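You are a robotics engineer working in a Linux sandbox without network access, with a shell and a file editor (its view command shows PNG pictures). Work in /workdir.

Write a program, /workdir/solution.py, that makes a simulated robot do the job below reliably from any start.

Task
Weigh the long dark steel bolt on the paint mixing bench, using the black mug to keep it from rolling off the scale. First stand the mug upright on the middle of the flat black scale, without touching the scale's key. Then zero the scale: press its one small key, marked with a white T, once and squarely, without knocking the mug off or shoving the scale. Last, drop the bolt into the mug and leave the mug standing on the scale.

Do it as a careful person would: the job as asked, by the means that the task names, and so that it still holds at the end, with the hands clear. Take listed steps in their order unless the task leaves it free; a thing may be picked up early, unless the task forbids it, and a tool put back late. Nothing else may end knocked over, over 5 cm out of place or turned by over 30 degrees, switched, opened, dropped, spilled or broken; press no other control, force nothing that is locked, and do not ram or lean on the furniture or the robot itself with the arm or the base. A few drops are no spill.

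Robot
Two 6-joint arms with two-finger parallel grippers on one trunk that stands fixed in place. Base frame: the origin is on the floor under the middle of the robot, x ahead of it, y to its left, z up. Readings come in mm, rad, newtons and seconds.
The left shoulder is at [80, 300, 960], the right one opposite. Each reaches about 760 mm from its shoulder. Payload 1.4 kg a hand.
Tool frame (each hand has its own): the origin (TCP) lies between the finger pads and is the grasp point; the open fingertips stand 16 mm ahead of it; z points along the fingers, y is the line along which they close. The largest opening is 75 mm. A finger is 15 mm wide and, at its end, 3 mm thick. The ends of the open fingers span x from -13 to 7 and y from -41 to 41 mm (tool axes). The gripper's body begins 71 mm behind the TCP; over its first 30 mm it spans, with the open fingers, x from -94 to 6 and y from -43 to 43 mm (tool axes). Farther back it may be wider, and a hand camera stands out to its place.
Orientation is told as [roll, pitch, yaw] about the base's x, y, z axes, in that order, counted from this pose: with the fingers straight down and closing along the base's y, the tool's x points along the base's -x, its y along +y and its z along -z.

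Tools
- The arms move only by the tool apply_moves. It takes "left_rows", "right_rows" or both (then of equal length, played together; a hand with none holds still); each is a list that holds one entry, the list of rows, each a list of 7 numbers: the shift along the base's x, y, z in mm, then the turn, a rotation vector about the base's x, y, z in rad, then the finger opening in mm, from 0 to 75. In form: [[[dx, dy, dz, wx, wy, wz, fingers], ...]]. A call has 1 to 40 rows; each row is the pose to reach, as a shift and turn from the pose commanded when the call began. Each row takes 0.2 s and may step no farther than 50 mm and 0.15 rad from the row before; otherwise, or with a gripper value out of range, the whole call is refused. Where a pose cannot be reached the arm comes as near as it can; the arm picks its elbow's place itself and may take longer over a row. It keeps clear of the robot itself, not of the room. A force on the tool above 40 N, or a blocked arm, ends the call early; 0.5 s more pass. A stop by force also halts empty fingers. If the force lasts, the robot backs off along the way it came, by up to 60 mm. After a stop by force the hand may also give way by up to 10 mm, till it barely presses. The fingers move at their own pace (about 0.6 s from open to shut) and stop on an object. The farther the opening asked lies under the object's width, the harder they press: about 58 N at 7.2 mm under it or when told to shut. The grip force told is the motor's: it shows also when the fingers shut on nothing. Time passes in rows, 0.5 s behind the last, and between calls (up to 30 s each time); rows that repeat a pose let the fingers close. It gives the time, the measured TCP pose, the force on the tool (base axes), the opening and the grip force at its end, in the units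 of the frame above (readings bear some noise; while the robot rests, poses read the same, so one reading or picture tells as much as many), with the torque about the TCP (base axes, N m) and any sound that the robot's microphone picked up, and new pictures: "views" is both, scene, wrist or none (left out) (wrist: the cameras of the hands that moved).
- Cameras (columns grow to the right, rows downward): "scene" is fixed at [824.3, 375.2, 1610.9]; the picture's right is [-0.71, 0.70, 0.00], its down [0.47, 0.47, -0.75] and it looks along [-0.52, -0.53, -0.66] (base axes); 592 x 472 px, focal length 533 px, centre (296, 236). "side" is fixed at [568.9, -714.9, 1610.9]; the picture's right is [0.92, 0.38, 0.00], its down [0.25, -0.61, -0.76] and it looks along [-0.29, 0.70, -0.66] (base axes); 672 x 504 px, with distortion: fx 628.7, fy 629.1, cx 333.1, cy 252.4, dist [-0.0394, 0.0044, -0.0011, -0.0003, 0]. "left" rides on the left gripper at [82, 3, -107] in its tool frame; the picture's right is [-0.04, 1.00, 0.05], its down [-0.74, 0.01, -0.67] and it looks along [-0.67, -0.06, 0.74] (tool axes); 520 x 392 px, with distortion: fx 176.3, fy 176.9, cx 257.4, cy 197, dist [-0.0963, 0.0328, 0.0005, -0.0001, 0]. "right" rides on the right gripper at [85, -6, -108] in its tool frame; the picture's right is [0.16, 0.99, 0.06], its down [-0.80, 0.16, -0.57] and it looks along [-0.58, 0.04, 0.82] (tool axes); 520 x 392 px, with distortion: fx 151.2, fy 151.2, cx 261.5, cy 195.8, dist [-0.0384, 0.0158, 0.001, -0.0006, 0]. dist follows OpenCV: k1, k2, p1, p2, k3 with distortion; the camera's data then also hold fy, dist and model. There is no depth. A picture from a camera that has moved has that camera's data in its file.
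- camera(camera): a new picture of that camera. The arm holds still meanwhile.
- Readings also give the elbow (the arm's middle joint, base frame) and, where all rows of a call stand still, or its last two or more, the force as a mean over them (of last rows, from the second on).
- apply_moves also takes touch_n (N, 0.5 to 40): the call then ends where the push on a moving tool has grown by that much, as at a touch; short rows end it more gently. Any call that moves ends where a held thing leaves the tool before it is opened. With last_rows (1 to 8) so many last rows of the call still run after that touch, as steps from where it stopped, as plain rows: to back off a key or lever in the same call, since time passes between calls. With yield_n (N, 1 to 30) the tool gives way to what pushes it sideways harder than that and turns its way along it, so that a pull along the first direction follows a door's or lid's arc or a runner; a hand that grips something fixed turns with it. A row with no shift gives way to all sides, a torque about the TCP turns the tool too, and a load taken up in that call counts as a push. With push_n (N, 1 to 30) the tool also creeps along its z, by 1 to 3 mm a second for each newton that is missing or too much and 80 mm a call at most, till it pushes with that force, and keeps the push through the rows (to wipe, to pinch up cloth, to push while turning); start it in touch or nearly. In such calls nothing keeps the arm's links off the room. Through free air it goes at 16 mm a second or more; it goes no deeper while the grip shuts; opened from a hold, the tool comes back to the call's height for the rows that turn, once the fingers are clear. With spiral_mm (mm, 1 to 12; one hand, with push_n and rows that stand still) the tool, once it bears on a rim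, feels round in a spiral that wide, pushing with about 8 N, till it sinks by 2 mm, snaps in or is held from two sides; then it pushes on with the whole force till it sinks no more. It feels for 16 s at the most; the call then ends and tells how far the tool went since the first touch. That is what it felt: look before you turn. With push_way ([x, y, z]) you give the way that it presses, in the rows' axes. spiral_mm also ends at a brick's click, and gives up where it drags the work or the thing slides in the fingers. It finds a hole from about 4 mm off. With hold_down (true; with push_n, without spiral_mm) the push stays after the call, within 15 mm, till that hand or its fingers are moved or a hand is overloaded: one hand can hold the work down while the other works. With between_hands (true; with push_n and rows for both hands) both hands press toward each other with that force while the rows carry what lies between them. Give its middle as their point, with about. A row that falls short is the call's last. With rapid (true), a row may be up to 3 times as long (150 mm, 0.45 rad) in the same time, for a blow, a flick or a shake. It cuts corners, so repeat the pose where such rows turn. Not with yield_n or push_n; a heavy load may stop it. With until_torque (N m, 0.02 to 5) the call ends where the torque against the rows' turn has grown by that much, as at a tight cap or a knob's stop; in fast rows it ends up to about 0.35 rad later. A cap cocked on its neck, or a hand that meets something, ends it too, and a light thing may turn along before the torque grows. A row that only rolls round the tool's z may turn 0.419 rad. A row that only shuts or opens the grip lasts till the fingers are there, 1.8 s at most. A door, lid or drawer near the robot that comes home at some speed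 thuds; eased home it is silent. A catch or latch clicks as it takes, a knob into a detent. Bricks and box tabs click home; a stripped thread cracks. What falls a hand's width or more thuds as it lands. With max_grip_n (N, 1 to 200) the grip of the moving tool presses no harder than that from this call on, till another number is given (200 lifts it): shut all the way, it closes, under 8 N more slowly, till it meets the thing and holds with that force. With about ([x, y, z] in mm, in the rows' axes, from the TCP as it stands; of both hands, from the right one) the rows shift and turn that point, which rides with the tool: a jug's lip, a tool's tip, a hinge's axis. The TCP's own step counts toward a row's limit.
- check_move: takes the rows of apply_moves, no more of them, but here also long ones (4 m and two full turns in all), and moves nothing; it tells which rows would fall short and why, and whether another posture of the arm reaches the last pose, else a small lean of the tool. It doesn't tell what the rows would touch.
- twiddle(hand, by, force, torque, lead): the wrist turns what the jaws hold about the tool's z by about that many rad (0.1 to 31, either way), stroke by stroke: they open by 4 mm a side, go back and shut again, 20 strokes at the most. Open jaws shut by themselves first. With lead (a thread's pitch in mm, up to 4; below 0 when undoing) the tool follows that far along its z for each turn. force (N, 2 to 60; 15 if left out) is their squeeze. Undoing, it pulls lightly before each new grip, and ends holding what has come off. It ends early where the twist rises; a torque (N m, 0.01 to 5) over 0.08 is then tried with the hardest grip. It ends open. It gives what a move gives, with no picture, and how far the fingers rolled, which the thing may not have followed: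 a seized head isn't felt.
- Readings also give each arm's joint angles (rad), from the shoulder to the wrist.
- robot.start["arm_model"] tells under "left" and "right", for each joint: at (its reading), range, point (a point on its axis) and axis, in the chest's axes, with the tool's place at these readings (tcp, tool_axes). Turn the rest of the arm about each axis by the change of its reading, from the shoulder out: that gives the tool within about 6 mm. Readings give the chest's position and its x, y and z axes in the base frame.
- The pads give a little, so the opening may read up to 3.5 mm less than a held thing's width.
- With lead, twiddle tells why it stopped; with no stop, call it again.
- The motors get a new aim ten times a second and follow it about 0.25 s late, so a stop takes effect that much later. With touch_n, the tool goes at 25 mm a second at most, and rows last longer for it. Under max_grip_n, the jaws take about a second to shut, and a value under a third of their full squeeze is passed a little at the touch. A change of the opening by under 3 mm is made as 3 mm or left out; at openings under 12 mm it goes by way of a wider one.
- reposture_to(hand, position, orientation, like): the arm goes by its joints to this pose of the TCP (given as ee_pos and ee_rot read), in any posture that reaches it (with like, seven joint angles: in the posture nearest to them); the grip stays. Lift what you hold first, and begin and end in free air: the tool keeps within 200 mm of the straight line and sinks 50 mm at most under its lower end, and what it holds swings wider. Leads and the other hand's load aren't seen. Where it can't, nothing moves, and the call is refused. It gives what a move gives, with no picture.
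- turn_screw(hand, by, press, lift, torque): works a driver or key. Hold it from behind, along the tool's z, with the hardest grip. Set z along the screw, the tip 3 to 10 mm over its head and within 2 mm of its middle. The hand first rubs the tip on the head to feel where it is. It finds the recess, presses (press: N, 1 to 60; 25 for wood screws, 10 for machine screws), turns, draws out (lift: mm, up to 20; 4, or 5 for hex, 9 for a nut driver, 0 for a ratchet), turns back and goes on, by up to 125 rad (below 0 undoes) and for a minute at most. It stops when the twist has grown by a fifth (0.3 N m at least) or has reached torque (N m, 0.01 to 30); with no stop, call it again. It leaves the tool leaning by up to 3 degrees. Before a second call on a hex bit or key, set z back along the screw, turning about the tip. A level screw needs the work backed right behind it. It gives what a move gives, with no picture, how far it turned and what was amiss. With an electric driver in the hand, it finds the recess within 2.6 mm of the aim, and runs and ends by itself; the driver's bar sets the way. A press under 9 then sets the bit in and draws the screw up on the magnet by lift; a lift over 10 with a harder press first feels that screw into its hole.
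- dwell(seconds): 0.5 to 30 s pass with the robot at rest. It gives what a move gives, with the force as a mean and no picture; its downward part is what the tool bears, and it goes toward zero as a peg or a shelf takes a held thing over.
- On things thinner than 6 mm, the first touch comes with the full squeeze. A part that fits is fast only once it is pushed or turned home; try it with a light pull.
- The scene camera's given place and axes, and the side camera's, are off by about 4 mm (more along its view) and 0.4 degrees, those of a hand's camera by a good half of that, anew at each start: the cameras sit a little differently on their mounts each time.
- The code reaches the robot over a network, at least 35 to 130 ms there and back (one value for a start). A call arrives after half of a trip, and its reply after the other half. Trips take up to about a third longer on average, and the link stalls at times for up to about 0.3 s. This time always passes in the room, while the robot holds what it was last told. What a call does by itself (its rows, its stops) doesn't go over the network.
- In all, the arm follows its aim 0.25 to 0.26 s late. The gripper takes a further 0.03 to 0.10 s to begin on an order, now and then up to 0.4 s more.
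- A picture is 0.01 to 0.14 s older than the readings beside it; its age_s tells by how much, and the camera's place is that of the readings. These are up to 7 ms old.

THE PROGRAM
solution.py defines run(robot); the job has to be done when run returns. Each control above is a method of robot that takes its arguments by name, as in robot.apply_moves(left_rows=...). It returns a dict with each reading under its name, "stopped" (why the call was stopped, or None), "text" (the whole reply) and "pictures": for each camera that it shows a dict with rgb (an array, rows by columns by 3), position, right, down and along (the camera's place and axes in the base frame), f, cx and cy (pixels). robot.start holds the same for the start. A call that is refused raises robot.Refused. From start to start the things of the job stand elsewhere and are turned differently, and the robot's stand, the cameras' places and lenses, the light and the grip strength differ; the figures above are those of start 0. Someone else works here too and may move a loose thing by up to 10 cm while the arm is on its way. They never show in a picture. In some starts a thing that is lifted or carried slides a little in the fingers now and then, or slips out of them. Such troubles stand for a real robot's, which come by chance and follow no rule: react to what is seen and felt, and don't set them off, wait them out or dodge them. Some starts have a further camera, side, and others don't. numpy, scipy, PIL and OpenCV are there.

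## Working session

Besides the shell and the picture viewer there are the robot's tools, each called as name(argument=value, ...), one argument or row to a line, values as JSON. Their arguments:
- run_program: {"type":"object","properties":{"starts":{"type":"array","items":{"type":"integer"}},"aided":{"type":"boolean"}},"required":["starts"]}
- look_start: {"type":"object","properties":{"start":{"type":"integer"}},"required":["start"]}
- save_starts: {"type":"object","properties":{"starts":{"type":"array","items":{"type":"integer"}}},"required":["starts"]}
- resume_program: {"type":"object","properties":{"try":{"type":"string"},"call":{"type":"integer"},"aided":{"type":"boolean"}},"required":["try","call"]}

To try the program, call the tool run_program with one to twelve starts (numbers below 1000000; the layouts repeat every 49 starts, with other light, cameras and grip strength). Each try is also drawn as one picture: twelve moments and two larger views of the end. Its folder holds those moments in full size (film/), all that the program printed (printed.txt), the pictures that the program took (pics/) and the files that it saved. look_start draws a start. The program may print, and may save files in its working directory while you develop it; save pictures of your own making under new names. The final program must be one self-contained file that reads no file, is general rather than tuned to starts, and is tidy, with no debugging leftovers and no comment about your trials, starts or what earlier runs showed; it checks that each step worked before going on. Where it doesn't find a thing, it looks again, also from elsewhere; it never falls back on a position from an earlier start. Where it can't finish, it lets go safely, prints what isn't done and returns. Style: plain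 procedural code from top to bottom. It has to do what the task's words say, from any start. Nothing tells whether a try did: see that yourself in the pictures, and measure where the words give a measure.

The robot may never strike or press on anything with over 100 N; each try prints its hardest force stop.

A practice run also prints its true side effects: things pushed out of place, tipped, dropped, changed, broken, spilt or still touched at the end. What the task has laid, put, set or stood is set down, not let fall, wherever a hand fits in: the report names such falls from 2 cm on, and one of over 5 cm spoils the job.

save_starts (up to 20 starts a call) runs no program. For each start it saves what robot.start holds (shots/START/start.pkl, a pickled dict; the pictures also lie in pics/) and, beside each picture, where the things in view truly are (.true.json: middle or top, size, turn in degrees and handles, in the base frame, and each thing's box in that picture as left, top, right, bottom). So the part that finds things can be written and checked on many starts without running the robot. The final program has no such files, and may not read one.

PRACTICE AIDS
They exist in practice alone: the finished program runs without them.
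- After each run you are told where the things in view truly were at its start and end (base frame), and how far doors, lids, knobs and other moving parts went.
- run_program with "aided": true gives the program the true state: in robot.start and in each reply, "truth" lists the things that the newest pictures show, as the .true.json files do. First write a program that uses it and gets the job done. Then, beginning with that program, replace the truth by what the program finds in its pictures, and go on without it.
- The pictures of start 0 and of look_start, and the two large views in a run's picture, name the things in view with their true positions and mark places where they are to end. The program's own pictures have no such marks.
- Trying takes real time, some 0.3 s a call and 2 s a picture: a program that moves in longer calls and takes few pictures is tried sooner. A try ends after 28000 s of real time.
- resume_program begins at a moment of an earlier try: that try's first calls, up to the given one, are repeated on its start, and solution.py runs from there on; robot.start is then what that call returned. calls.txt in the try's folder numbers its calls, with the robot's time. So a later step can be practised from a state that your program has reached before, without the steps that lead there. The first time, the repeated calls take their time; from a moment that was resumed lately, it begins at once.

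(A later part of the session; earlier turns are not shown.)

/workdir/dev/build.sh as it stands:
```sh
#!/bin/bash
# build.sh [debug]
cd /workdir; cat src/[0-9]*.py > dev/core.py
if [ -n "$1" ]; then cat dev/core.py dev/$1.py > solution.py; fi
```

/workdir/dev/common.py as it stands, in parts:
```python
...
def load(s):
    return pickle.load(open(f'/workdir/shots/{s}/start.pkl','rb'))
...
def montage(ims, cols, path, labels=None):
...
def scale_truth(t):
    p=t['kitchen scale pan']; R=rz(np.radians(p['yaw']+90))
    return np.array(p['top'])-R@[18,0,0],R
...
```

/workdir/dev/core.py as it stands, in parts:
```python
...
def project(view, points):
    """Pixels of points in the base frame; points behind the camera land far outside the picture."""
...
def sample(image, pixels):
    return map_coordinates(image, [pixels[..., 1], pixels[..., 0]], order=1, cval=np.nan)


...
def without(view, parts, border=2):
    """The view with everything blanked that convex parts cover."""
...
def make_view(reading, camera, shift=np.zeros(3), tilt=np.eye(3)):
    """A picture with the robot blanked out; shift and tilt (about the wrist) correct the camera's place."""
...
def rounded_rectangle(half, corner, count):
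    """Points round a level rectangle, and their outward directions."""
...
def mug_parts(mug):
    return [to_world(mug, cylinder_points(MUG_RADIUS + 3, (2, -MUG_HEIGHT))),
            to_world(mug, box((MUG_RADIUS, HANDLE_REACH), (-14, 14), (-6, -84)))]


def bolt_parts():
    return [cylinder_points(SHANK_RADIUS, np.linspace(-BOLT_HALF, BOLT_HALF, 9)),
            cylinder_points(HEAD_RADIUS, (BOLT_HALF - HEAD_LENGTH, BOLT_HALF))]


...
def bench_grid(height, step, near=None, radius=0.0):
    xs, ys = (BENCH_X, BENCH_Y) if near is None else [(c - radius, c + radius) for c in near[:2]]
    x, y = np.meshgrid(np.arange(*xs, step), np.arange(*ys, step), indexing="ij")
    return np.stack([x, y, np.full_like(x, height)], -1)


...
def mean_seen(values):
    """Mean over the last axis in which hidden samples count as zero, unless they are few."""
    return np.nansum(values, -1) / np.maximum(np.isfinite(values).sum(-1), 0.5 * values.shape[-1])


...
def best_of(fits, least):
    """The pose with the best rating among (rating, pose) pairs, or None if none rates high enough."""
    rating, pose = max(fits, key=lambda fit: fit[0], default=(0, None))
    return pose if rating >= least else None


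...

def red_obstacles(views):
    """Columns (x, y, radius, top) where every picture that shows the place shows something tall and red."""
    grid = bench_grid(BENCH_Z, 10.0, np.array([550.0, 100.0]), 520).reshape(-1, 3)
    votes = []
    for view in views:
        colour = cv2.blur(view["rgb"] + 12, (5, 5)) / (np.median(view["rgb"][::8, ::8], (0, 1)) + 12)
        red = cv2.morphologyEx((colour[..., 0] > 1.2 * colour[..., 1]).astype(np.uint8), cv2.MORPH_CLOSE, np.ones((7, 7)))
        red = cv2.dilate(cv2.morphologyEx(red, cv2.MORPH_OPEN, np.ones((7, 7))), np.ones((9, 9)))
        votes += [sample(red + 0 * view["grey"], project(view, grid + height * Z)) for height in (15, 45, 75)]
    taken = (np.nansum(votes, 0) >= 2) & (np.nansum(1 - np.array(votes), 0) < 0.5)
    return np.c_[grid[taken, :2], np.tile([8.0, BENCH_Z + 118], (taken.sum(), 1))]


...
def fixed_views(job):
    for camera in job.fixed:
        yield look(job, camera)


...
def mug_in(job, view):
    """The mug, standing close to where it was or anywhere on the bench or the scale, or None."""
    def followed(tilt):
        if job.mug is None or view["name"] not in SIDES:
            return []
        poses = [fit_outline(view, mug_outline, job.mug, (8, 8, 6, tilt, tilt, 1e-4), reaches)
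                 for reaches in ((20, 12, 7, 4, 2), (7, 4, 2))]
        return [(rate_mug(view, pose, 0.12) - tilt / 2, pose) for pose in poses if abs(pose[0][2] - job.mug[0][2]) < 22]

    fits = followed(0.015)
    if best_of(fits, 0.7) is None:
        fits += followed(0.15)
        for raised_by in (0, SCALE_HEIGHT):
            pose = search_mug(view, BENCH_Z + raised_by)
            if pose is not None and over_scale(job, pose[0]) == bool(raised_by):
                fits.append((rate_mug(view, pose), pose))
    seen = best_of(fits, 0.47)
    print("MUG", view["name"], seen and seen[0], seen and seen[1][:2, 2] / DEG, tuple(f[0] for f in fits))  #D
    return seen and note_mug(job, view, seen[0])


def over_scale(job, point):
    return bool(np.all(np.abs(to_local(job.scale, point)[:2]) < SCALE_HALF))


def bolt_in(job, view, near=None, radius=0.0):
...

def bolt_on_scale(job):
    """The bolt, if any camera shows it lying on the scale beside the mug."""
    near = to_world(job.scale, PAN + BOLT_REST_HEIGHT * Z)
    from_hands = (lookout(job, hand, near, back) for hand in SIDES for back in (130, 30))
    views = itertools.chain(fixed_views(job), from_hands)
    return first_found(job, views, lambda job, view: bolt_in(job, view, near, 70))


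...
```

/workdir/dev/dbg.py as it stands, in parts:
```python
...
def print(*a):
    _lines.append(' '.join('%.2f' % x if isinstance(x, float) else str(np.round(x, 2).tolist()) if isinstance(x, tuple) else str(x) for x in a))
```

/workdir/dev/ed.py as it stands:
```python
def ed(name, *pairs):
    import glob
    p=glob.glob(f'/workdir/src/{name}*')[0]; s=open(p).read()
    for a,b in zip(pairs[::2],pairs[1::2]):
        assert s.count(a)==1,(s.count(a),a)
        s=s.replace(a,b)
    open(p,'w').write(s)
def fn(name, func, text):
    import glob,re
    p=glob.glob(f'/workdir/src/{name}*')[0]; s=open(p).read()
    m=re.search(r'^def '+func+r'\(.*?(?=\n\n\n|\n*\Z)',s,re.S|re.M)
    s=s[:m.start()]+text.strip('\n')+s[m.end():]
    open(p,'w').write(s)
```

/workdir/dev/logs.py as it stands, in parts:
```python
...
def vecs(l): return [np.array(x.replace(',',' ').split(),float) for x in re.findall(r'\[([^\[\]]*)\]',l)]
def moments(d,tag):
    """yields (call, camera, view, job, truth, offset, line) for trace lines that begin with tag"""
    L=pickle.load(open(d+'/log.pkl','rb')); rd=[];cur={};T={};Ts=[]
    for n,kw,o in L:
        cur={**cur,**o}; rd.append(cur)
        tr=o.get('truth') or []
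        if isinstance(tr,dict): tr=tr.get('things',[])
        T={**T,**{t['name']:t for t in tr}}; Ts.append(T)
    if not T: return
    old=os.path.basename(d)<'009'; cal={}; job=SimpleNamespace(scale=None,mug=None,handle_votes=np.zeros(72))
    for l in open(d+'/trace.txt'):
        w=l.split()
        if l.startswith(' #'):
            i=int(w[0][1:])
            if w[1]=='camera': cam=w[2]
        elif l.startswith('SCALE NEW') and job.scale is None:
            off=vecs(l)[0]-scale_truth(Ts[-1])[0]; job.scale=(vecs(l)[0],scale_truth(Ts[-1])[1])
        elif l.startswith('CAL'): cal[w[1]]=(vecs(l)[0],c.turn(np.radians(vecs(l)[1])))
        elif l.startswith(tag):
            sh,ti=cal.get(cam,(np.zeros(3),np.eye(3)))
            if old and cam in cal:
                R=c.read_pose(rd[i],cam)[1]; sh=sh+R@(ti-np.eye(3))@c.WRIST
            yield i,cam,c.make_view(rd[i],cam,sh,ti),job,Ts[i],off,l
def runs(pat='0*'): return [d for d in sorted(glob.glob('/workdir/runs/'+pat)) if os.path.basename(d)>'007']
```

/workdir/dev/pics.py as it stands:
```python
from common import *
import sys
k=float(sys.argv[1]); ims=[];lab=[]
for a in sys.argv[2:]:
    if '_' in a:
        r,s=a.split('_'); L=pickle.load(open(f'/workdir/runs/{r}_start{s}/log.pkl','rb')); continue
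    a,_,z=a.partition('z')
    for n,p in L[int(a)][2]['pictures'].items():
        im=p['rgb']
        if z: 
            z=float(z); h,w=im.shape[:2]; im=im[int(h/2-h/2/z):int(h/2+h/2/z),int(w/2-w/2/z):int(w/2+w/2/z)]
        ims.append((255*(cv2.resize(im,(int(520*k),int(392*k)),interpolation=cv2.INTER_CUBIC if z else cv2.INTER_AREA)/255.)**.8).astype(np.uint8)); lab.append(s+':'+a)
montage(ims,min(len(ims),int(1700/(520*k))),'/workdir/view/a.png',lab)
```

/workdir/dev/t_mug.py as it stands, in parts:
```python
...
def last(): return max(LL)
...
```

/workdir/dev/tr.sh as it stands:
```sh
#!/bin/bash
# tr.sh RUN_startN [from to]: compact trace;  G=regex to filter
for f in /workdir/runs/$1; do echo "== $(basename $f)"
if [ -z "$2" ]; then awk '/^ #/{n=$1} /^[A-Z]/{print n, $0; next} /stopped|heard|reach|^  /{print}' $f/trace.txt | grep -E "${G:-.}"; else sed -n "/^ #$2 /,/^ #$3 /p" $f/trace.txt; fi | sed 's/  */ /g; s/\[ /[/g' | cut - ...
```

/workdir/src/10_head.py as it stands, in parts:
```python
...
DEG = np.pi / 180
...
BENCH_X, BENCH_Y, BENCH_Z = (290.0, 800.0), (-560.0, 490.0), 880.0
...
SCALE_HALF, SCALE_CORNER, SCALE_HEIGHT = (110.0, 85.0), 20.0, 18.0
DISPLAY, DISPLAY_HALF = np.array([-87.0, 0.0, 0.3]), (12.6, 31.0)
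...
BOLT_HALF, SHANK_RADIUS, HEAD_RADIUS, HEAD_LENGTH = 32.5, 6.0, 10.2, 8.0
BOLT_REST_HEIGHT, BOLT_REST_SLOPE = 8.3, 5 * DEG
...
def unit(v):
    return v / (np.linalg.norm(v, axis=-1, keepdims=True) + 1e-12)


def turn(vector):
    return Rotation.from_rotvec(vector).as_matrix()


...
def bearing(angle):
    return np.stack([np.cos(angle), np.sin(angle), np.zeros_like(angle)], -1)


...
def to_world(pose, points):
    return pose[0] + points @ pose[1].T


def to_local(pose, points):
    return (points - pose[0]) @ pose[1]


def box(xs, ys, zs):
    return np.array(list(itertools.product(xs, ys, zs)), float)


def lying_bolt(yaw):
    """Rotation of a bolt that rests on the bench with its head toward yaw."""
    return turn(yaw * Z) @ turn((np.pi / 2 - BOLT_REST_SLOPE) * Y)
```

run_program(
  starts=[21,13,0,11,20,4],
  aided=true,
)

```text
start 21: the program ran to its end; ended at 288 s after 159 calls; force stops 0; side effects: none; picture: runs/012_start21/film.png
truly, at the start (base frame, mm): mug middle [481.0, -123.0, 921.0], turned 162.0 degrees; kitchen scale pan top [527.0, 86.0, 891.0], turned -90.0 degrees; kitchen scale tare button middle [423.0, 31.0, 892.0], slid to -0.0 (shut 0.0, open 2.0); twelve mm long bolt middle [565.0, 216.0, 882.0], turned -62.0 degrees; indicator lens middle [391.0, -237.0, 708.0], turned -103.0 degrees; mixing bench right drawer middle [478.0, -329.0, 734.0], slid to 56.0 (shut 0.0, open 336.0); mixing bench middle drawer middle [487.0, 295.0, 734.0], slid to 46.0 (shut 0.0, open 336.0); grommet middle [466.0, 290.0, 702.0], turned -97.0 degrees; spray gun cup middle [411.0, 519.0, 931.0], turned -150.0 degrees; spray gun cup middle [519.0, 432.0, 931.0], turned -119.0 degrees; trim clip middle [441.0, -117.0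, 705.0], turned -102.0 degrees; kitchen scale middle [509.0, 86.0, 882.0], turned -90.0 degrees; dull hub cap middle [403.0, 540.0, 709.0], turned -86.0 degrees; stirring stick middle [476.0, -569.0, 877.0], turned -125.0 degrees; trim clip middle [436.0, -51.0, 705.0], turned -104.0 degrees; mixing cup middle [664.0, -260.0, 929.0], turned -140.0 degrees
truly, at the end (base frame, mm): mug middle [513.0, 93.0, 939.0], turned 160.0 degrees; kitchen scale tare button middle [423.0, 31.0, 892.0], slid to -0.0 (shut 0.0, open 2.0); twelve mm long bolt middle [388.0, 134.0, 891.0], turned 132.0 degrees; spray gun cup middle [411.0, 519.0, 931.0], turned -150.0 degrees; spray gun cup middle [519.0, 432.0, 931.0], turned -119.0 degrees; engine enamel tin middle [463.0, 657.0, 922.0], turned -54.0 degrees; stirring stick middle [476.0, -569.0, 877.0], turned -125.0 degrees; dull hub cap middle [403.0, 540.0, 709.0], turned -86.0 degrees; dull hub cap middle [404.0, 406.0, 709.0], turned -86.0 degrees; gun washer start button middle [651.0, 495.0, 943.0], slid to -0.0 (shut 0.0, open 4.0); engine enamel tin middle [430.0, 829.0, 922.0], turned -107.0 degrees; mixing bench right drawer middle [478.0, -329.0, 734.0], slid to 56.0 (shut 0.0, open 336.0); gun washer air valve middle [623.0, 672.0, 933.0], turned to -0.0 degrees (shut 0.0, open 90.0); mixing bench middle drawer middle [487.0, 295.0, 734.0], slid to 46.0 (shut 0.0, open 336.0); indicator lens middle [391.0, -237.0, 708.0], turned -103.0 degrees
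truly, parts that move: kitchen scale tare button slides from 0 (shut) to 2 (open) mm: -0 at the start, -0 to 2 on the way, -0 at the end; mixing bench right drawer slides from 0 (shut) to 336 (open) mm: 56 at the start, 56 to 56 on the way, 56 at the end; mixing bench middle drawer slides from 0 (shut) to 336 (open) mm: 46 at the start, 46 to 46 on the way, 46 at the end; gun washer start button slides from 0 (shut) to 4 (open) mm: -0 at the start, -0 to -0 on the way, -0 at the end; gun washer air valve turns from 0 (shut) to 90 (open) degrees: -0 at the start, -0 to -0 on the way, -0 at the end

start 13: the program ran to its end; ended at 863 s after 515 calls; force stops 0; side effects: none; picture: runs/012_start13/film.png
truly, at the start (base frame, mm): mug middle [432.0, -337.0, 927.0], turned 139.0 degrees; kitchen scale pan top [548.0, -96.0, 898.0], turned -88.0 degrees; kitchen scale tare button middle [446.0, -155.0, 899.0], slid to -0.0 (shut 0.0, open 2.0); twelve mm long bolt middle [508.0, 54.0, 888.0], turned 54.0 degrees; spray gun cup middle [445.0, 238.0, 937.0], turned -74.0 degrees; engine enamel tin middle [460.0, 408.0, 929.0], turned -96.0 degrees; mixing bench middle drawer middle [539.0, 282.0, 740.0], slid to 0.0 (shut 0.0, open 336.0); spray gun cup middle [587.0, 309.0, 937.0], turned -119.0 degrees; mixing bench right drawer middle [536.0, -342.0, 740.0], slid to 28.3 (shut 0.0, open 336.0); engine enamel tin middle [404.0, 591.0, 929.0], turned -80.0 degrees; stirring stick middle [562.0, -548.0, 884.0], turned -115.0 degrees; kitchen scale middle [530.0, -96.0, 889.0], turned -88.0 degrees; gun washer start button middle [649.0, 487.0, 950.0], slid to -0.0 (shut 0.0, open 4.0); mixing cup middle [688.0, -403.0, 935.0], turned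 -97.0 degrees
truly, at the end (base frame, mm): mug middle [525.0, -84.0, 945.0], turned 157.0 degrees; kitchen scale pan top [548.0, -96.0, 898.0], turned -88.0 degrees; kitchen scale tare button middle [446.0, -155.0, 899.0], slid to -0.0 (shut 0.0, open 2.0); twelve mm long bolt middle [396.0, -42.0, 887.0], turned -35.0 degrees; engine enamel tin middle [404.0, 591.0, 929.0], turned -80.0 degrees; engine enamel tin middle [460.0, 408.0, 929.0], turned -96.0 degrees; spray gun cup middle [445.0, 238.0, 937.0], turned -74.0 degrees; stirring stick middle [562.0, -548.0, 884.0], turned -115.0 degrees; underseal tin middle [401.0, 742.0, 929.0], turned -101.0 degrees; spray gun cup middle [587.0, 309.0, 937.0], turned -119.0 degrees; gun washer start button middle [649.0, 487.0, 950.0], slid to -0.0 (shut 0.0, open 4.0); gun washer air valve middle [613.0, 663.0, 940.0], turned to -0.0 degrees (shut 0.0, open 90.0); mixing bench right drawer middle [536.0, -342.0, 740.0], slid to 28.3 (shut 0.0, open 336.0); insulating tape roll middle [373.0, 696.0, 712.0], turned -94.0 degrees; mixing cup middle [688.0, -403.0, 935.0], turned -97.0 degrees
truly, parts that move: kitchen scale tare button slides from 0 (shut) to 2 (open) mm: -0 at the start, -0 to 2 on the way, -0 at the end; mixing bench middle drawer slides from 0 (shut) to 336 (open) mm: 0 at the start, 0 to 0 on the way, 0 at the end; mixing bench right drawer slides from 0 (shut) to 336 (open) mm: 28.3 at the start, 28.3 to 28.3 on the way, 28.3 at the end; gun washer start button slides from 0 (shut) to 4 (open) mm: -0 at the start, -0 to -0 on the way, -0 at the end; gun washer air valve turns from 0 (shut) to 90 (open) degrees: -0 at the start, -0 to -0 on the way, -0 at the end
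Not done: drop the bolt into the mug; see that the mug still stands on the scale. Reason: the bolt could not be picked up and carried.

start 0: the program ran to its end; ended at 262 s after 163 calls; force stops 0; side effects: none; picture: runs/012_start0/film.png
truly, at the start (base frame, mm): mug middle [393.0, -244.0, 928.0], turned -141.0 degrees; kitchen scale pan top [475.0, -29.0, 898.0], turned -92.0 degrees; kitchen scale tare button middle [370.0, -81.0, 899.0], slid to -0.0 (shut 0.0, open 2.0); twelve mm long bolt middle [462.0, 182.0, 888.0], turned -57.0 degrees; spray gun cup middle [371.0, 398.0, 938.0], turned -61.0 degrees; stirring stick middle [401.0, -547.0, 884.0], turned -80.0 degrees; engine enamel tin middle [387.0, 520.0, 929.0], turned -105.0 degrees; spray gun cup middle [535.0, 362.0, 938.0], turned -69.0 degrees; mixing bench middle drawer middle [438.0, 252.0, 740.0], slid to 52.0 (shut 0.0, open 336.0); grommet middle [334.0, 251.0, 709.0], turned -86.0 degrees; dull hub cap middle [359.0, 366.0, 716.0], turned -88.0 degrees; gun washer start button middle [614.0, 447.0, 950.0], slid to -0.0 (shut 0.0, open 4.0); dull hub cap middle [362.0, 500.0, 716.0], turned -88.0 degrees; mixing bench right drawer middle [471.0, -373.0, 740.0], slid to 0.0 (shut 0.0, open 336.0); engine enamel tin middle [381.0, 666.0, 929.0], turned -84.0 degrees; kitchen scale middle [457.0, -29.0, 889.0], turned -92.0 degrees
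truly, at the end (base frame, mm): mug middle [465.0, -39.0, 946.0], turned -104.0 degrees; kitchen scale pan top [475.0, -29.0, 898.0], turned -92.0 degrees; kitchen scale tare button middle [370.0, -81.0, 899.0], slid to -0.0 (shut 0.0, open 2.0); twelve mm long bolt middle [440.0, 73.0, 897.0], turned 170.0 degrees; spray gun cup middle [371.0, 398.0, 938.0], turned -61.0 degrees; engine enamel tin middle [387.0, 520.0, 929.0], turned -105.0 degrees; stirring stick middle [401.0, -547.0, 884.0], turned -80.0 degrees; engine enamel tin middle [381.0, 666.0, 929.0], turned -84.0 degrees; spray gun cup middle [535.0, 362.0, 938.0], turned -69.0 degrees; gun washer start button middle [614.0, 447.0, 950.0], slid to -0.0 (shut 0.0, open 4.0); gun washer air valve middle [592.0, 625.0, 940.0], turned to -0.0 degrees (shut 0.0, open 90.0); mixing bench right drawer middle [471.0, -373.0, 740.0], slid to 0.0 (shut 0.0, open 336.0); underseal tin middle [389.0, 817.0, 929.0], turned -106.0 degrees; mixing cup middle [641.0, -575.0, 935.0], turned -92.0 degrees; mixing bench middle drawer middle [438.0, 252.0, 740.0], slid to 52.0 (shut 0.0, open 336.0)
truly, parts that move: kitchen scale tare button slides from 0 (shut) to 2 (open) mm: -0 at the start, -0 to 2 on the way, -0 at the end; mixing bench middle drawer slides from 0 (shut) to 336 (open) mm: 52 at the start, 52 to 52 on the way, 52 at the end; gun washer start button slides from 0 (shut) to 4 (open) mm: -0 at the start, -0 to -0 on the way, -0 at the end; mixing bench right drawer slides from 0 (shut) to 336 (open) mm: 0 at the start, 0 to 0 on the way, 0 at the end; gun washer air valve turns from 0 (shut) to 90 (open) degrees: -0 at the start, -0 to -0 on the way, -0 at the end

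start 11: the program ran to its end; ended at 332 s after 233 calls; force stops 0; side effects: none; picture: runs/012_start11/film.png
truly, at the start (base frame, mm): mug middle [459.0, -224.0, 918.0], turned -155.0 degrees; kitchen scale pan top [561.0, -16.0, 889.0], turned -87.0 degrees; kitchen scale tare button middle [460.0, -76.0, 890.0], slid to -0.0 (shut 0.0, open 2.0); twelve mm long bolt middle [609.0, 237.0, 879.0], turned 107.0 degrees; spray gun cup middle [429.0, 380.0, 928.0], turned -100.0 degrees; stirring stick middle [524.0, -479.0, 875.0], turned -75.0 degrees; spray gun cup middle [569.0, 385.0, 928.0], turned -101.0 degrees; mixing bench middle drawer middle [553.0, 323.0, 731.0], slid to 0.0 (shut 0.0, open 336.0); engine enamel tin middle [432.0, 525.0, 920.0], turned -101.0 degrees; mixing bench right drawer middle [580.0, -300.0, 731.0], slid to 0.0 (shut 0.0, open 336.0); kitchen scale middle [543.0, -17.0, 880.0], turned -87.0 degrees; mixing cup middle [734.0, -312.0, 926.0], turned -116.0 degrees; engine enamel tin middle [415.0, 670.0, 920.0], turned -79.0 degrees
truly, at the end (base frame, mm): mug middle [556.0, -30.0, 936.0], turned -110.0 degrees; kitchen scale tare button middle [460.0, -76.0, 890.0], slid to -0.0 (shut 0.0, open 2.0); twelve mm long bolt middle [562.0, -14.0, 903.0], turned -29.0 degrees; engine enamel tin middle [432.0, 525.0, 920.0], turned -101.0 degrees; spray gun cup middle [429.0, 380.0, 928.0], turned -100.0 degrees; engine enamel tin middle [415.0, 670.0, 920.0], turned -79.0 degrees; stirring stick middle [524.0, -479.0, 875.0], turned -75.0 degrees; spray gun cup middle [569.0, 385.0, 928.0], turned -101.0 degrees; underseal tin middle [412.0, 821.0, 920.0], turned -101.0 degrees; gun washer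 start button middle [662.0, 528.0, 941.0], slid to -0.0 (shut 0.0, open 4.0)
truly, parts that move: kitchen scale tare button slides from 0 (shut) to 2 (open) mm: -0 at the start, -0 to 2 on the way, -0 at the end; mixing bench middle drawer slides from 0 (shut) to 336 (open) mm: 0 at the start, 0 to 0 on the way, 0 at the end; mixing bench right drawer slides from 0 (shut) to 336 (open) mm: 0 at the start, 0 to 0 on the way, 0 at the end; gun washer start button slides from 0 (shut) to 4 (open) mm: -0 at the start, -0 to -0 on the way, -0 at the end

start 20: the program ran to its end; ended at 335 s after 194 calls; force stops 0; side effects: bolt on the floor; picture: runs/012_start20/film.png
truly, at the start (base frame, mm): mug middle [421.0, -260.0, 935.0], turned -153.0 degrees; kitchen scale pan top [535.0, -57.0, 905.0], turned -91.0 degrees; kitchen scale tare button middle [430.0, -110.0, 906.0], slid to -0.0 (shut 0.0, open 2.0); twelve mm long bolt middle [596.0, 216.0, 896.0], turned 97.0 degrees; spray gun cup middle [427.0, 345.0, 945.0], turned -103.0 degrees; stirring stick middle [468.0, -566.0, 891.0], turned -79.0 degrees; mixing bench right drawer middle [535.0, -391.0, 748.0], slid to 0.0 (shut 0.0, open 336.0); mixing bench middle drawer middle [546.0, 233.0, 748.0], slid to 0.0 (shut 0.0, open 336.0); engine enamel tin middle [439.0, 490.0, 936.0], turned -105.0 degrees; spray gun cup middle [567.0, 342.0, 945.0], turned -104.0 degrees; kitchen scale middle [517.0, -57.0, 896.0], turned -91.0 degrees; engine enamel tin middle [431.0, 636.0, 936.0], turned -83.0 degrees; gun washer start button middle [668.0, 431.0, 957.0], slid to -0.0 (shut 0.0, open 4.0); mixing cup middle [737.0, -400.0, 942.0], turned -32.0 degrees
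truly, at the end (base frame, mm): mug middle [521.0, -69.0, 953.0], turned -122.0 degrees; kitchen scale pan top [535.0, -57.0, 905.0], turned -91.0 degrees; kitchen scale tare button middle [430.0, -110.0, 906.0], slid to -0.0 (shut 0.0, open 2.0); engine enamel tin middle [439.0, 490.0, 936.0], turned -105.0 degrees; spray gun cup middle [427.0, 345.0, 945.0], turned -103.0 degrees; engine enamel tin middle [431.0, 636.0, 936.0], turned -83.0 degrees; stirring stick middle [468.0, -566.0, 891.0], turned -79.0 degrees; spray gun cup middle [567.0, 342.0, 945.0], turned -104.0 degrees; underseal tin middle [437.0, 787.0, 936.0], turned -105.0 degrees; gun washer start button middle [668.0, 431.0, 957.0], slid to -0.0 (shut 0.0, open 4.0); mixing bench right drawer middle [535.0, -391.0, 748.0], slid to 0.0 (shut 0.0, open 336.0); gun washer air valve middle [643.0, 609.0, 947.0], turned to -0.0 degrees (shut 0.0, open 90.0)
truly, parts that move: kitchen scale tare button slides from 0 (shut) to 2 (open) mm: -0 at the start, -0 to 2 on the way, -0 at the end; mixing bench right drawer slides from 0 (shut) to 336 (open) mm: 0 at the start, 0 to 0 on the way, 0 at the end; mixing bench middle drawer slides from 0 (shut) to 336 (open) mm: 0 at the start, 0 to 0 on the way, 0 at the end; gun washer start button slides from 0 (shut) to 4 (open) mm: -0 at the start, -0 to -0 on the way, -0 at the end; gun washer air valve turns from 0 (shut) to 90 (open) degrees: -0 at the start, -0 to -0 on the way, -0 at the end; gun washer lid turns from 0 (shut) to 88 (open) degrees: -0 at the start, -0 to -0 on the way, -0 at the end
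Not done: drop the bolt into the mug; see that the mug still stands on the scale. Reason: the bolt is not to be seen.

start 4: the program ran to its end; ended at 247 s after 142 calls; force stops 0; side effects: none; picture: runs/012_start4/film.png
truly, at the start (base frame, mm): mug middle [410.0, -269.0, 930.0], turned 39.0 degrees; kitchen scale pan top [486.0, -15.0, 901.0], turned -92.0 degrees; kitchen scale tare button middle [380.0, -65.0, 902.0], slid to -0.0 (shut 0.0, open 2.0); twelve mm long bolt middle [572.0, 281.0, 891.0], turned 6.0 degrees; spray gun cup middle [388.0, 391.0, 940.0], turned -105.0 degrees; stirring stick middle [406.0, -536.0, 887.0], turned -80.0 degrees; spray gun cup middle [528.0, 384.0, 940.0], turned -106.0 degrees; engine enamel tin middle [404.0, 535.0, 932.0], turned -106.0 degrees; mixing bench middle drawer middle [504.0, 261.0, 743.0], slid to 0.0 (shut 0.0, open 336.0); gun washer start button middle [630.0, 456.0, 953.0], slid to -0.0 (shut 0.0, open 4.0); kitchen scale middle [468.0, -14.0, 892.0], turned -92.0 degrees; mixing bench right drawer middle [477.0, -362.0, 743.0], slid to 0.0 (shut 0.0, open 336.0); engine enamel tin middle [399.0, 682.0, 932.0], turned -84.0 degrees; mixing cup middle [645.0, -562.0, 938.0], turned -92.0 degrees
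truly, at the end (base frame, mm): mug middle [491.0, 3.0, 948.0], turned 61.0 degrees; kitchen scale tare button middle [380.0, -65.0, 902.0], slid to -0.0 (shut 0.0, open 2.0); twelve mm long bolt middle [423.0, 25.0, 933.0], turned -106.0 degrees; spray gun cup middle [388.0, 391.0, 940.0], turned -105.0 degrees; engine enamel tin middle [404.0, 535.0, 932.0], turned -106.0 degrees; stirring stick middle [406.0, -536.0, 887.0], turned -80.0 degrees; engine enamel tin middle [399.0, 682.0, 932.0], turned -84.0 degrees; spray gun cup middle [528.0, 384.0, 940.0], turned -106.0 degrees; gun washer start button middle [630.0, 456.0, 953.0], slid to -0.0 (shut 0.0, open 4.0); mixing bench right drawer middle [477.0, -362.0, 743.0], slid to 0.0 (shut 0.0, open 336.0); gun washer air valve middle [610.0, 634.0, 943.0], turned to -0.0 degrees (shut 0.0, open 90.0); underseal tin middle [410.0, 832.0, 932.0], turned -106.0 degrees; mixing cup middle [645.0, -562.0, 938.0], turned -92.0 degrees
truly, parts that move: kitchen scale tare button slides from 0 (shut) to 2 (open) mm: -0 at the start, -0 to 2 on the way, -0 at the end; mixing bench middle drawer slides from 0 (shut) to 336 (open) mm: 0 at the start, 0 to 0 on the way, 0 at the end; gun washer start button slides from 0 (shut) to 4 (open) mm: -0 at the start, -0 to -0 on the way, -0 at the end; mixing bench right drawer slides from 0 (shut) to 336 (open) mm: 0 at the start, 0 to 0 on the way, 0 at the end; gun washer air valve turns from 0 (shut) to 90 (open) degrees: -0 at the start, -0 to -0 on the way, -0 at the end; gun washer lid turns from 0 (shut) to 88 (open) degrees: -0 at the start, -0 to -0 on the way, -0 at the end
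```

```bash
cd /workdir && grep -c "left the tool" runs/012*/trace.txt; for s in 21 13 0 4 11; do grep -A22 INJECT runs/012_start$s/trace.txt | grep camera | head -6| tr '\n' ' '; echo; done; G="BOLT|PLAN bolt|DOWN|DEEP|GRIP|INJ" dev/tr.sh '012*13' | head -50;  G="BOLT|PLAN bolt|DOWN|DEEP|GRIP|INJ" dev/tr.sh '012*11'
```

```text
runs/012_start0/trace.txt:1
runs/012_start11/trace.txt:1
runs/012_start13/trace.txt:0
runs/012_start20/trace.txt:1
runs/012_start21/trace.txt:0
runs/012_start4/trace.txt:0
 #129 camera scene  #130 camera side  #132 camera left  #134 camera left  #137 camera right  #139 camera right 
 #114 camera scene  #115 camera side  #117 camera left  #119 camera left  #123 camera right  #125 camera right 
 #133 camera scene  #134 camera side  #136 camera left  #138 camera left  #141 camera right  #143 camera right 
 #111 camera scene  #112 camera side  #114 camera left  #116 camera left  #119 camera right  #121 camera right 
 #155 camera scene  #156 camera side  #158 camera left  #160 camera left  #163 camera right  #165 camera right 
== 012_start13
#79 BOLT scene [504.6 72. 888.3] 136.93
#83 BOLT left [498.1 74.1 888.3] -35.59
#83 PLAN bolt left -0.13 [0. 25. 0. 8.]
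#86 BOLT left [499.1 73.4 888.3] -35.87
#88 BOLT left [500.1 73.8 888.3] -35.03
#99 DOWN [0.1 0.3 -3. ]
#101 DEEP [1.4 0.5 -2.9]
#103 GRIP 8.80
#112 INJECT
#132 BOLT scene None None
#133 BOLT side None None
#136 BOLT scene None None
#137 BOLT side None None
#140 BOLT scene None None
#141 BOLT side None None
#145 BOLT left None None
#147 BOLT left None None
#149 BOLT left None None
#151 BOLT left None None
#153 BOLT left None None
#157 BOLT right None None
#159 BOLT right None None
#161 BOLT right None None
#163 BOLT right None None
#165 BOLT right [301.5 -456.6 888.3] 139.05
#170 BOLT right None None
#170 PLAN bolt right -21.62 [180. -10. 0. -16.]
#173 BOLT right None None
#175 BOLT right None None
#189 DOWN [-0.2 -0.1 -19.2]
#191 DEEP [-0.7 0.3 -20.3]
#193 GRIP 0.00
#200 BOLT scene None None
#201 BOLT side None None
#204 BOLT scene None None
#205 BOLT side None None
#208 BOLT scene None None
#209 BOLT side None None
#214 BOLT left None None
#216 BOLT left None None
#218 BOLT left None None
#220 BOLT left None None
#222 BOLT left None None
#226 BOLT right None None
#228 BOLT right None None
#230 BOLT right None None
#232 BOLT right None None
#234 BOLT right [303. -454. 888.3] 136.32
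#239 BOLT right None None
== 012_start11
#120 BOLT scene [614.4 245.2 888.3] 15.77
#124 BOLT left [612.8 248.1 888.3] 17.09
#124 PLAN bolt left 2.21 [0. 30. -5. 8.]
#127 BOLT left [615.3 250.9 888.3] 17.37
#129 BOLT left [614.1 249.7 888.3] 16.77
#139 DOWN [0.2 0.4 -0.8]
#141 DEEP [-0.2 1.8 -2.1]
#143 GRIP 9.10
#153 INJECT
#173 BOLT scene [415.6 150.2 888.3] -150.92
#177 BOLT left [414.5 154.5 888.3] -153.48
#177 PLAN bolt left -15.64 [180. -5. -5. -16.]
#180 BOLT left [416. 155.8 888.3] -153.01
#182 BOLT left None None
#192 DOWN [0.1 -0. -2.7]
#194 DEEP [-0.9 1.7 -3.9]
#196 GRIP 8.60
```

```bash
cd /workdir && grep -B3 "left the tool" runs/0{07,08,09,10,12}*/trace.txt | grep " #" | sed 's/  */ /g; s/runs.//; s/.trace.txt//' | cut -c1-150; cd dev; python pics.py 0.8 012_21 129z1.5 130z1.5 132z1.5 134 012_13 114z1.5 115z1.5 117z1.5 165 012_0 133z1.5 134z1.5 136z1.5 138 012_4 111z1.5 112z1.5 114z1.5 116
```

```text
012_start0- #37 camera scene
012_start0: #38 t60 r 10 cmd [41.5 99.1 1.3] got [42.8 81.5 11.3] at [ 430.6 -117.8 1005.3] F [0.9 0.2 0.8] g 0.00 0.00 stopped in row 8 (right hand):
012_start11- #144 t181 l 3 cmd [ 0. 0. 25.] got [-3. 0.7 13.3] at [602.3 240. 899.6] F [-2. 0.2 -2.1] g 0.00 9.10 
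012_start11- #145 t182 l 1 cmd [ 0. 0. 11.8] got [ 0.6 0. 12. ] at [602.9 240. 911.6] F [ 3.5 0. -0.9] g 0.00 9.10 
012_start11- #146 camera left
012_start11: #147 t185 l 9 cmd [ 0. 0. 143.8] got [ 2.7 -3.3 135.8] at [ 605.6 236.7 1047.4] F [ 3.1 -0.4 2.6] g 0.00 0.00 stopped in row 9 (left hand
012_start20- #149 t232 l 2 cmd [ 0. 0. 19.6] got [ 1. 0.7 17.9] at [412.1 125.7 926.1] F [ 0.3 0.2 -3.4] g 0.00 9.00 
012_start20- #150 camera left
012_start20: #151 t234 l 9 cmd [ 0. 0. 144.] got [ 2.5 -1.3 57. ] at [414.6 124.4 983.1] F [-0.2 0.9 0.3] g 0.00 0.00 stopped in row 4 (left hand): th
```

View /workdir/view/a.png

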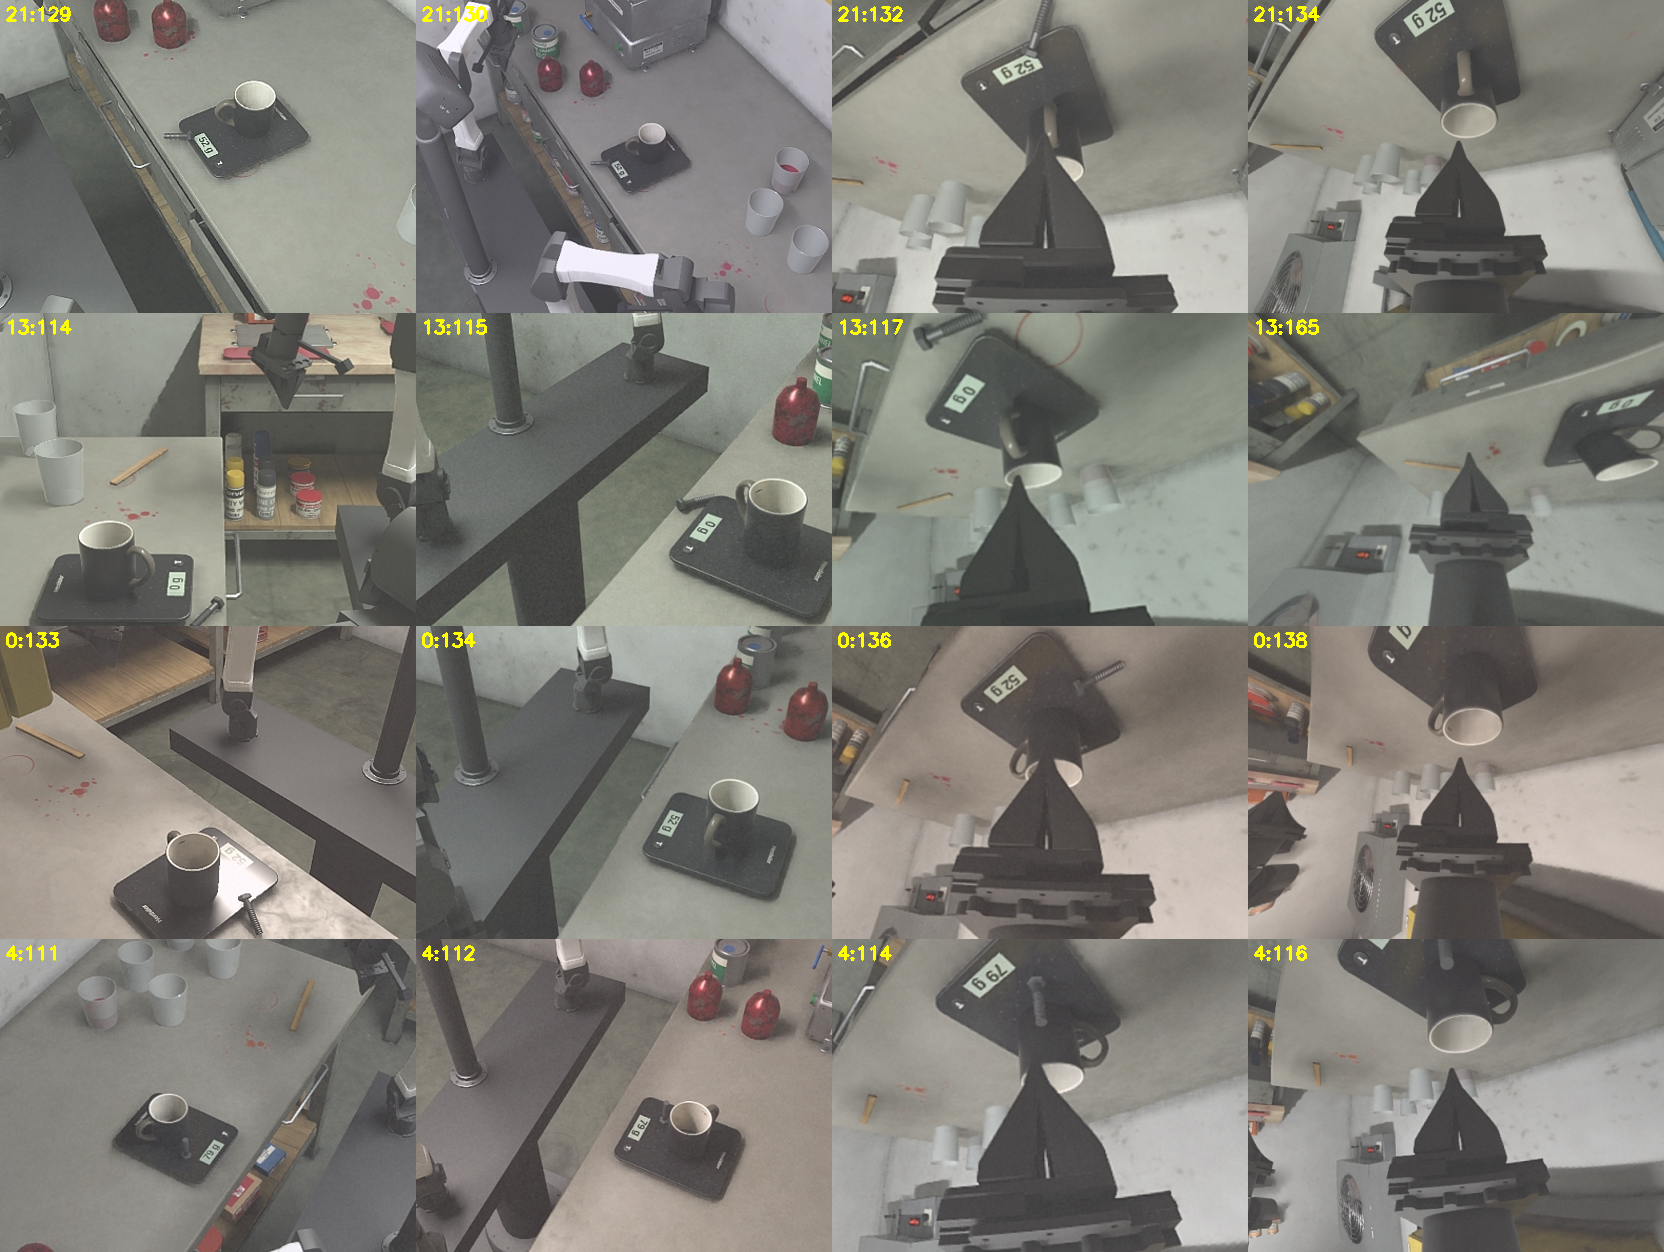

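```bash
cd /workdir/dev && cat > tmp.py <<'EOF'
from ed import *
fn('10','lying_bolt','''
def lying_bolt(yaw, slope=BOLT_REST_SLOPE):
    """Rotation of a resting bolt with its head toward yaw."""
    return turn(yaw * Z) @ turn((np.pi / 2 - slope) * Y)


def beyond_edge(scale, points):
    """How far points lie outside the scale's outline, seen from above."""
    return (np.abs(to_local(scale, points)[..., :2]) - SCALE_HALF).max(-1)
''')
ed('35','''def red_obstacles(views):''','''def change_view(before, after):
    """A view whose values go from 0 to 1 where two pictures of a fixed camera differ."""
    ratio = np.log(after["grey"] / before["grey"])
    ratio = np.abs(ratio - np.nanmedian(ratio))
    return dict(after, grey=np.clip((ratio - 0.05) / 0.25, 0, 1))


def search_changes(views, scale):
    """The pose of a bolt, each end resting on the bench or the scale, that explains what has changed."""
    def resting(points, height):
        return points + (height + SCALE_HEIGHT * (beyond_edge(scale, points) < 0))[..., None] * Z

    def changed(points):
        return mean_seen(np.concatenate([sample(view["grey"], project(view, points)) for view in views], -1))

    grid = bench_grid(BENCH_Z, 2.0).reshape(-1, 1, 3)
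    spots = grid[np.argsort(-changed(resting(grid, BOLT_REST_HEIGHT) + box((-8, 0, 8), (-8, 0, 8), (0,))))[:900]]
    yaws = np.arange(0, 360, 8) * DEG
    heads, tips = resting(spots + 28 * bearing(yaws), HEAD_RADIUS), resting(spots - 28 * bearing(yaws), SHANK_RADIUS)
    middles, along = (heads + tips) / 2, unit(heads - tips)
    axes = np.stack([along, np.cross(Z, along), 0 * along], -2)
    inside = np.vstack([box(range(-28, 29, 7), (-3, 3), (0,)), box((28,), (-8, 8), (0,))])
    outside = np.vstack([box(range(-28, 15, 7), (-15, 15), (0,)), box((-42, 42), (-5, 0, 5), (0,))])
    score = changed(middles[..., None, :] + inside @ axes) - changed(middles[..., None, :] + outside @ axes)
    best = np.unravel_index(score.argmax(), score.shape)
    print("CHANGE", score[best], middles[best], yaws[best[1]] / DEG)  #D
    return best_of([(score[best], (middles[best], lying_bolt(yaws[best[1]], np.arcsin(along[best][2]))))], 0.25)


def red_obstacles(views):''')
fn('50','over_scale','''
def over_scale(job, point):
    return bool(beyond_edge(job.scale, point) < 0)
''')
fn('50','bolt_on_scale','''
def moved_bolt(job, before, was):
    """The bolt, wherever the fixed cameras show it anew since the pictures in which it lay at was; or None."""
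    display = to_world(job.scale, DISPLAY + rounded_rectangle(DISPLAY_HALF, 0, 2)[0])
    hidden = [display, to_world(was, np.vstack(bolt_parts())), mug_parts(job.mug)[0]]
    views = [without(change_view(old, new), hidden, 3) for old, new in zip(before, fixed_views(job))]
    return search_changes(views, job.scale)
''')
EOF
python tmp.py; ./build.sh; cat > t_chg.py <<'EOF'
from logs import *
import sys,time
out=[]; c.print=lambda *a: out.append(a)
ims=[];lab=[]
for d in runs(sys.argv[1]):
    L=pickle.load(open(d+'/log.pkl','rb')); rd=[];cur={};T={};Ts=[]
    for n,kw,o in L:
        cur={**cur,**o}; rd.append(cur); tr=o.get('truth') or []
        if isinstance(tr,dict): tr=tr.get('things',[])
        T={**T,**{t['name']:t for t in tr}}; Ts.append(T)
    lines=open(d+'/trace.txt').read().split('\n'); last={}; before=None; scale=None; want=False
    for l in lines:
        w=l.split()
        if l.startswith(' #'):
            i=int(w[0][1:])
            if w[1]=='camera':
                last[w[2]]=i
                if want and w[2]=='side' and last['scene']==i-1:
                    want=False
                    for cams in (['scene','side'],['scene']):
                        job=SimpleNamespace(scale=scale,mug=mug)
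                        c.fixed_views=lambda job:[c.make_view(rd[last[k]],k) for k in cams]
                        t=time.time(); c.moved_bolt(job,[before[k] for k in cams],was); o=out[-1]
                        b=Ts[i]['twelve mm long bolt']; p=np.array(b['middle']); yaw=b.get('turn',b.get('turned',0))-90
                        print(os.path.basename(d),i,len(cams),'%.2f'%o[1],(o[2]-off-p).round(),round((o[3]-yaw+180)%360-180),'edge %d z %d'%(c.beyond_edge(scale,p+off),(p+off)[2]-880),end=' | ' if len(cams)==2 else '\n')
                    for k in ('scene','side'):
                        v=c.change_view(before[k],c.make_view(rd[last[k]],k)); u=c.project(v,p+off)
                        for im in (v['rgb'],np.dstack([np.nan_to_num(v['grey'],nan=.3)*255]*3)):
                            ims.append(cv2.resize(cv2.getRectSubPix(im.astype(np.uint8),(100,80),tuple(map(float,u))),None,fx=2,fy=2)); lab.append(d[-2:]+':%d'%i)
        elif l.startswith('SCALE NEW') and scale is None:
            off=vecs(l)[0]-scale_truth(Ts[-1])[0]; scale=(vecs(l)[0],c.turn(float(w[-1])*c.DEG*c.Z))
        elif l.startswith('MUG') and 'None' not in l and before is None: mug=(vecs(l)[0],np.eye(3))
        elif l.startswith('BOLT') and 'None' not in l and before is None: was=(vecs(l)[0],c.lying_bolt(float(w[-1])*c.DEG))
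        elif l.startswith('PLAN bolt') and before is None: before={k:c.make_view(rd[last[k]],k) for k in ('scene','side')}
        elif l.startswith('INJECT'): want=True
montage(ims[:80],8,'/workdir/view/a.png',lab[:80])
EOF
python - <<'EOF'
import pickle
L=pickle.load(open('/workdir/runs/012_start0/log.pkl','rb')); t=L[0][2]['truth']; print([x for x in (t if isinstance(t,list) else t['things']) if 'bolt' in x['name']])
EOF
grep -n "def " common.py
```

```text
[{'name': 'twelve mm long bolt', 'centre': [462.0, 182.0, 888.0], 'size': [19.0, 65.0, 22.0], 'yaw': -57.0, 'tilt': 6, 'foot_top_z': [874.0, 903.0]}]
2:def load(s):
4:def truth(s):
14:def starts():
16:def montage(ims, cols, path, labels=None):
29:def toolR(rot): return Rot.from_euler('xyz',rot).as_matrix()@R0
30:def proj(p,X):
39:def crop(im,c,r,k,gamma=1.0):
44:def rz(a):
46:def scale_truth(t):
49:def mug_truth(t):
52:def rect(p,o,ax,ay,xs,ys):
57:def show(c,v,centre,r,size,outs=(),gamma=.8):
```

```bash
cd /workdir/dev && sed -i "s/b\['middle'\]/b['centre']/; s/b.get('turn',b.get('turned',0))/b['yaw']/" t_chg.py && python t_chg.py '01[12]*'
```

```text
011_start13 107 2 0.87 [-4. -3.  1.] 163 edge 69 z 7 | 011_start13 107 1 0.95 [-2. -1.  1.] 171 edge 69 z 7
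011_start19 111 2 0.80 [ 2. -3.  1.] -167 edge 92 z 7 | 011_start19 111 1 0.77 [-2. -3.  1.] -175 edge 92 z 7
011_start21 127 2 0.40 [ -80. -597.  -19.] 70 edge -68 z 27 | 011_start21 127 1 0.49 [316.  97. -19.] 142 edge -68 z 27
012_start0 134 2 0.77 [12. 16. -9.] 176 edge 15 z 17 | 012_start0 134 1 0.77 [12. 16. -9.] 176 edge 15 z 17
012_start11 156 2 0.41 [3. 6. 1.] -90 edge 79 z 7 | 012_start11 156 1 0.93 [1. 6. 1.] -90 edge 79 z 7
012_start13 115 2 0.45 [ 30. -36.  19.] 37 edge 20 z 7 | 012_start13 115 1 0.75 [-2.  2.  1.] -3 edge 20 z 7
012_start20 108 2 0.81 [ 2. -2.  0.] -9 edge 72 z 8 | 012_start20 108 1 0.86 [ 4. -2.  0.] -1 edge 72 z 8
012_start21 130 2 0.51 [ 15. -12.  -1.] 142 edge 11 z 18 | 012_start21 130 1 0.72 [19. -8. -1.] 126 edge 11 z 18
012_start4 112 2 0.35 [  4. -19. -24.] -44 edge -47 z 50 | 012_start4 112 1 0.41 [ 10. -19. -24.] -44 edge -47 z 50
```

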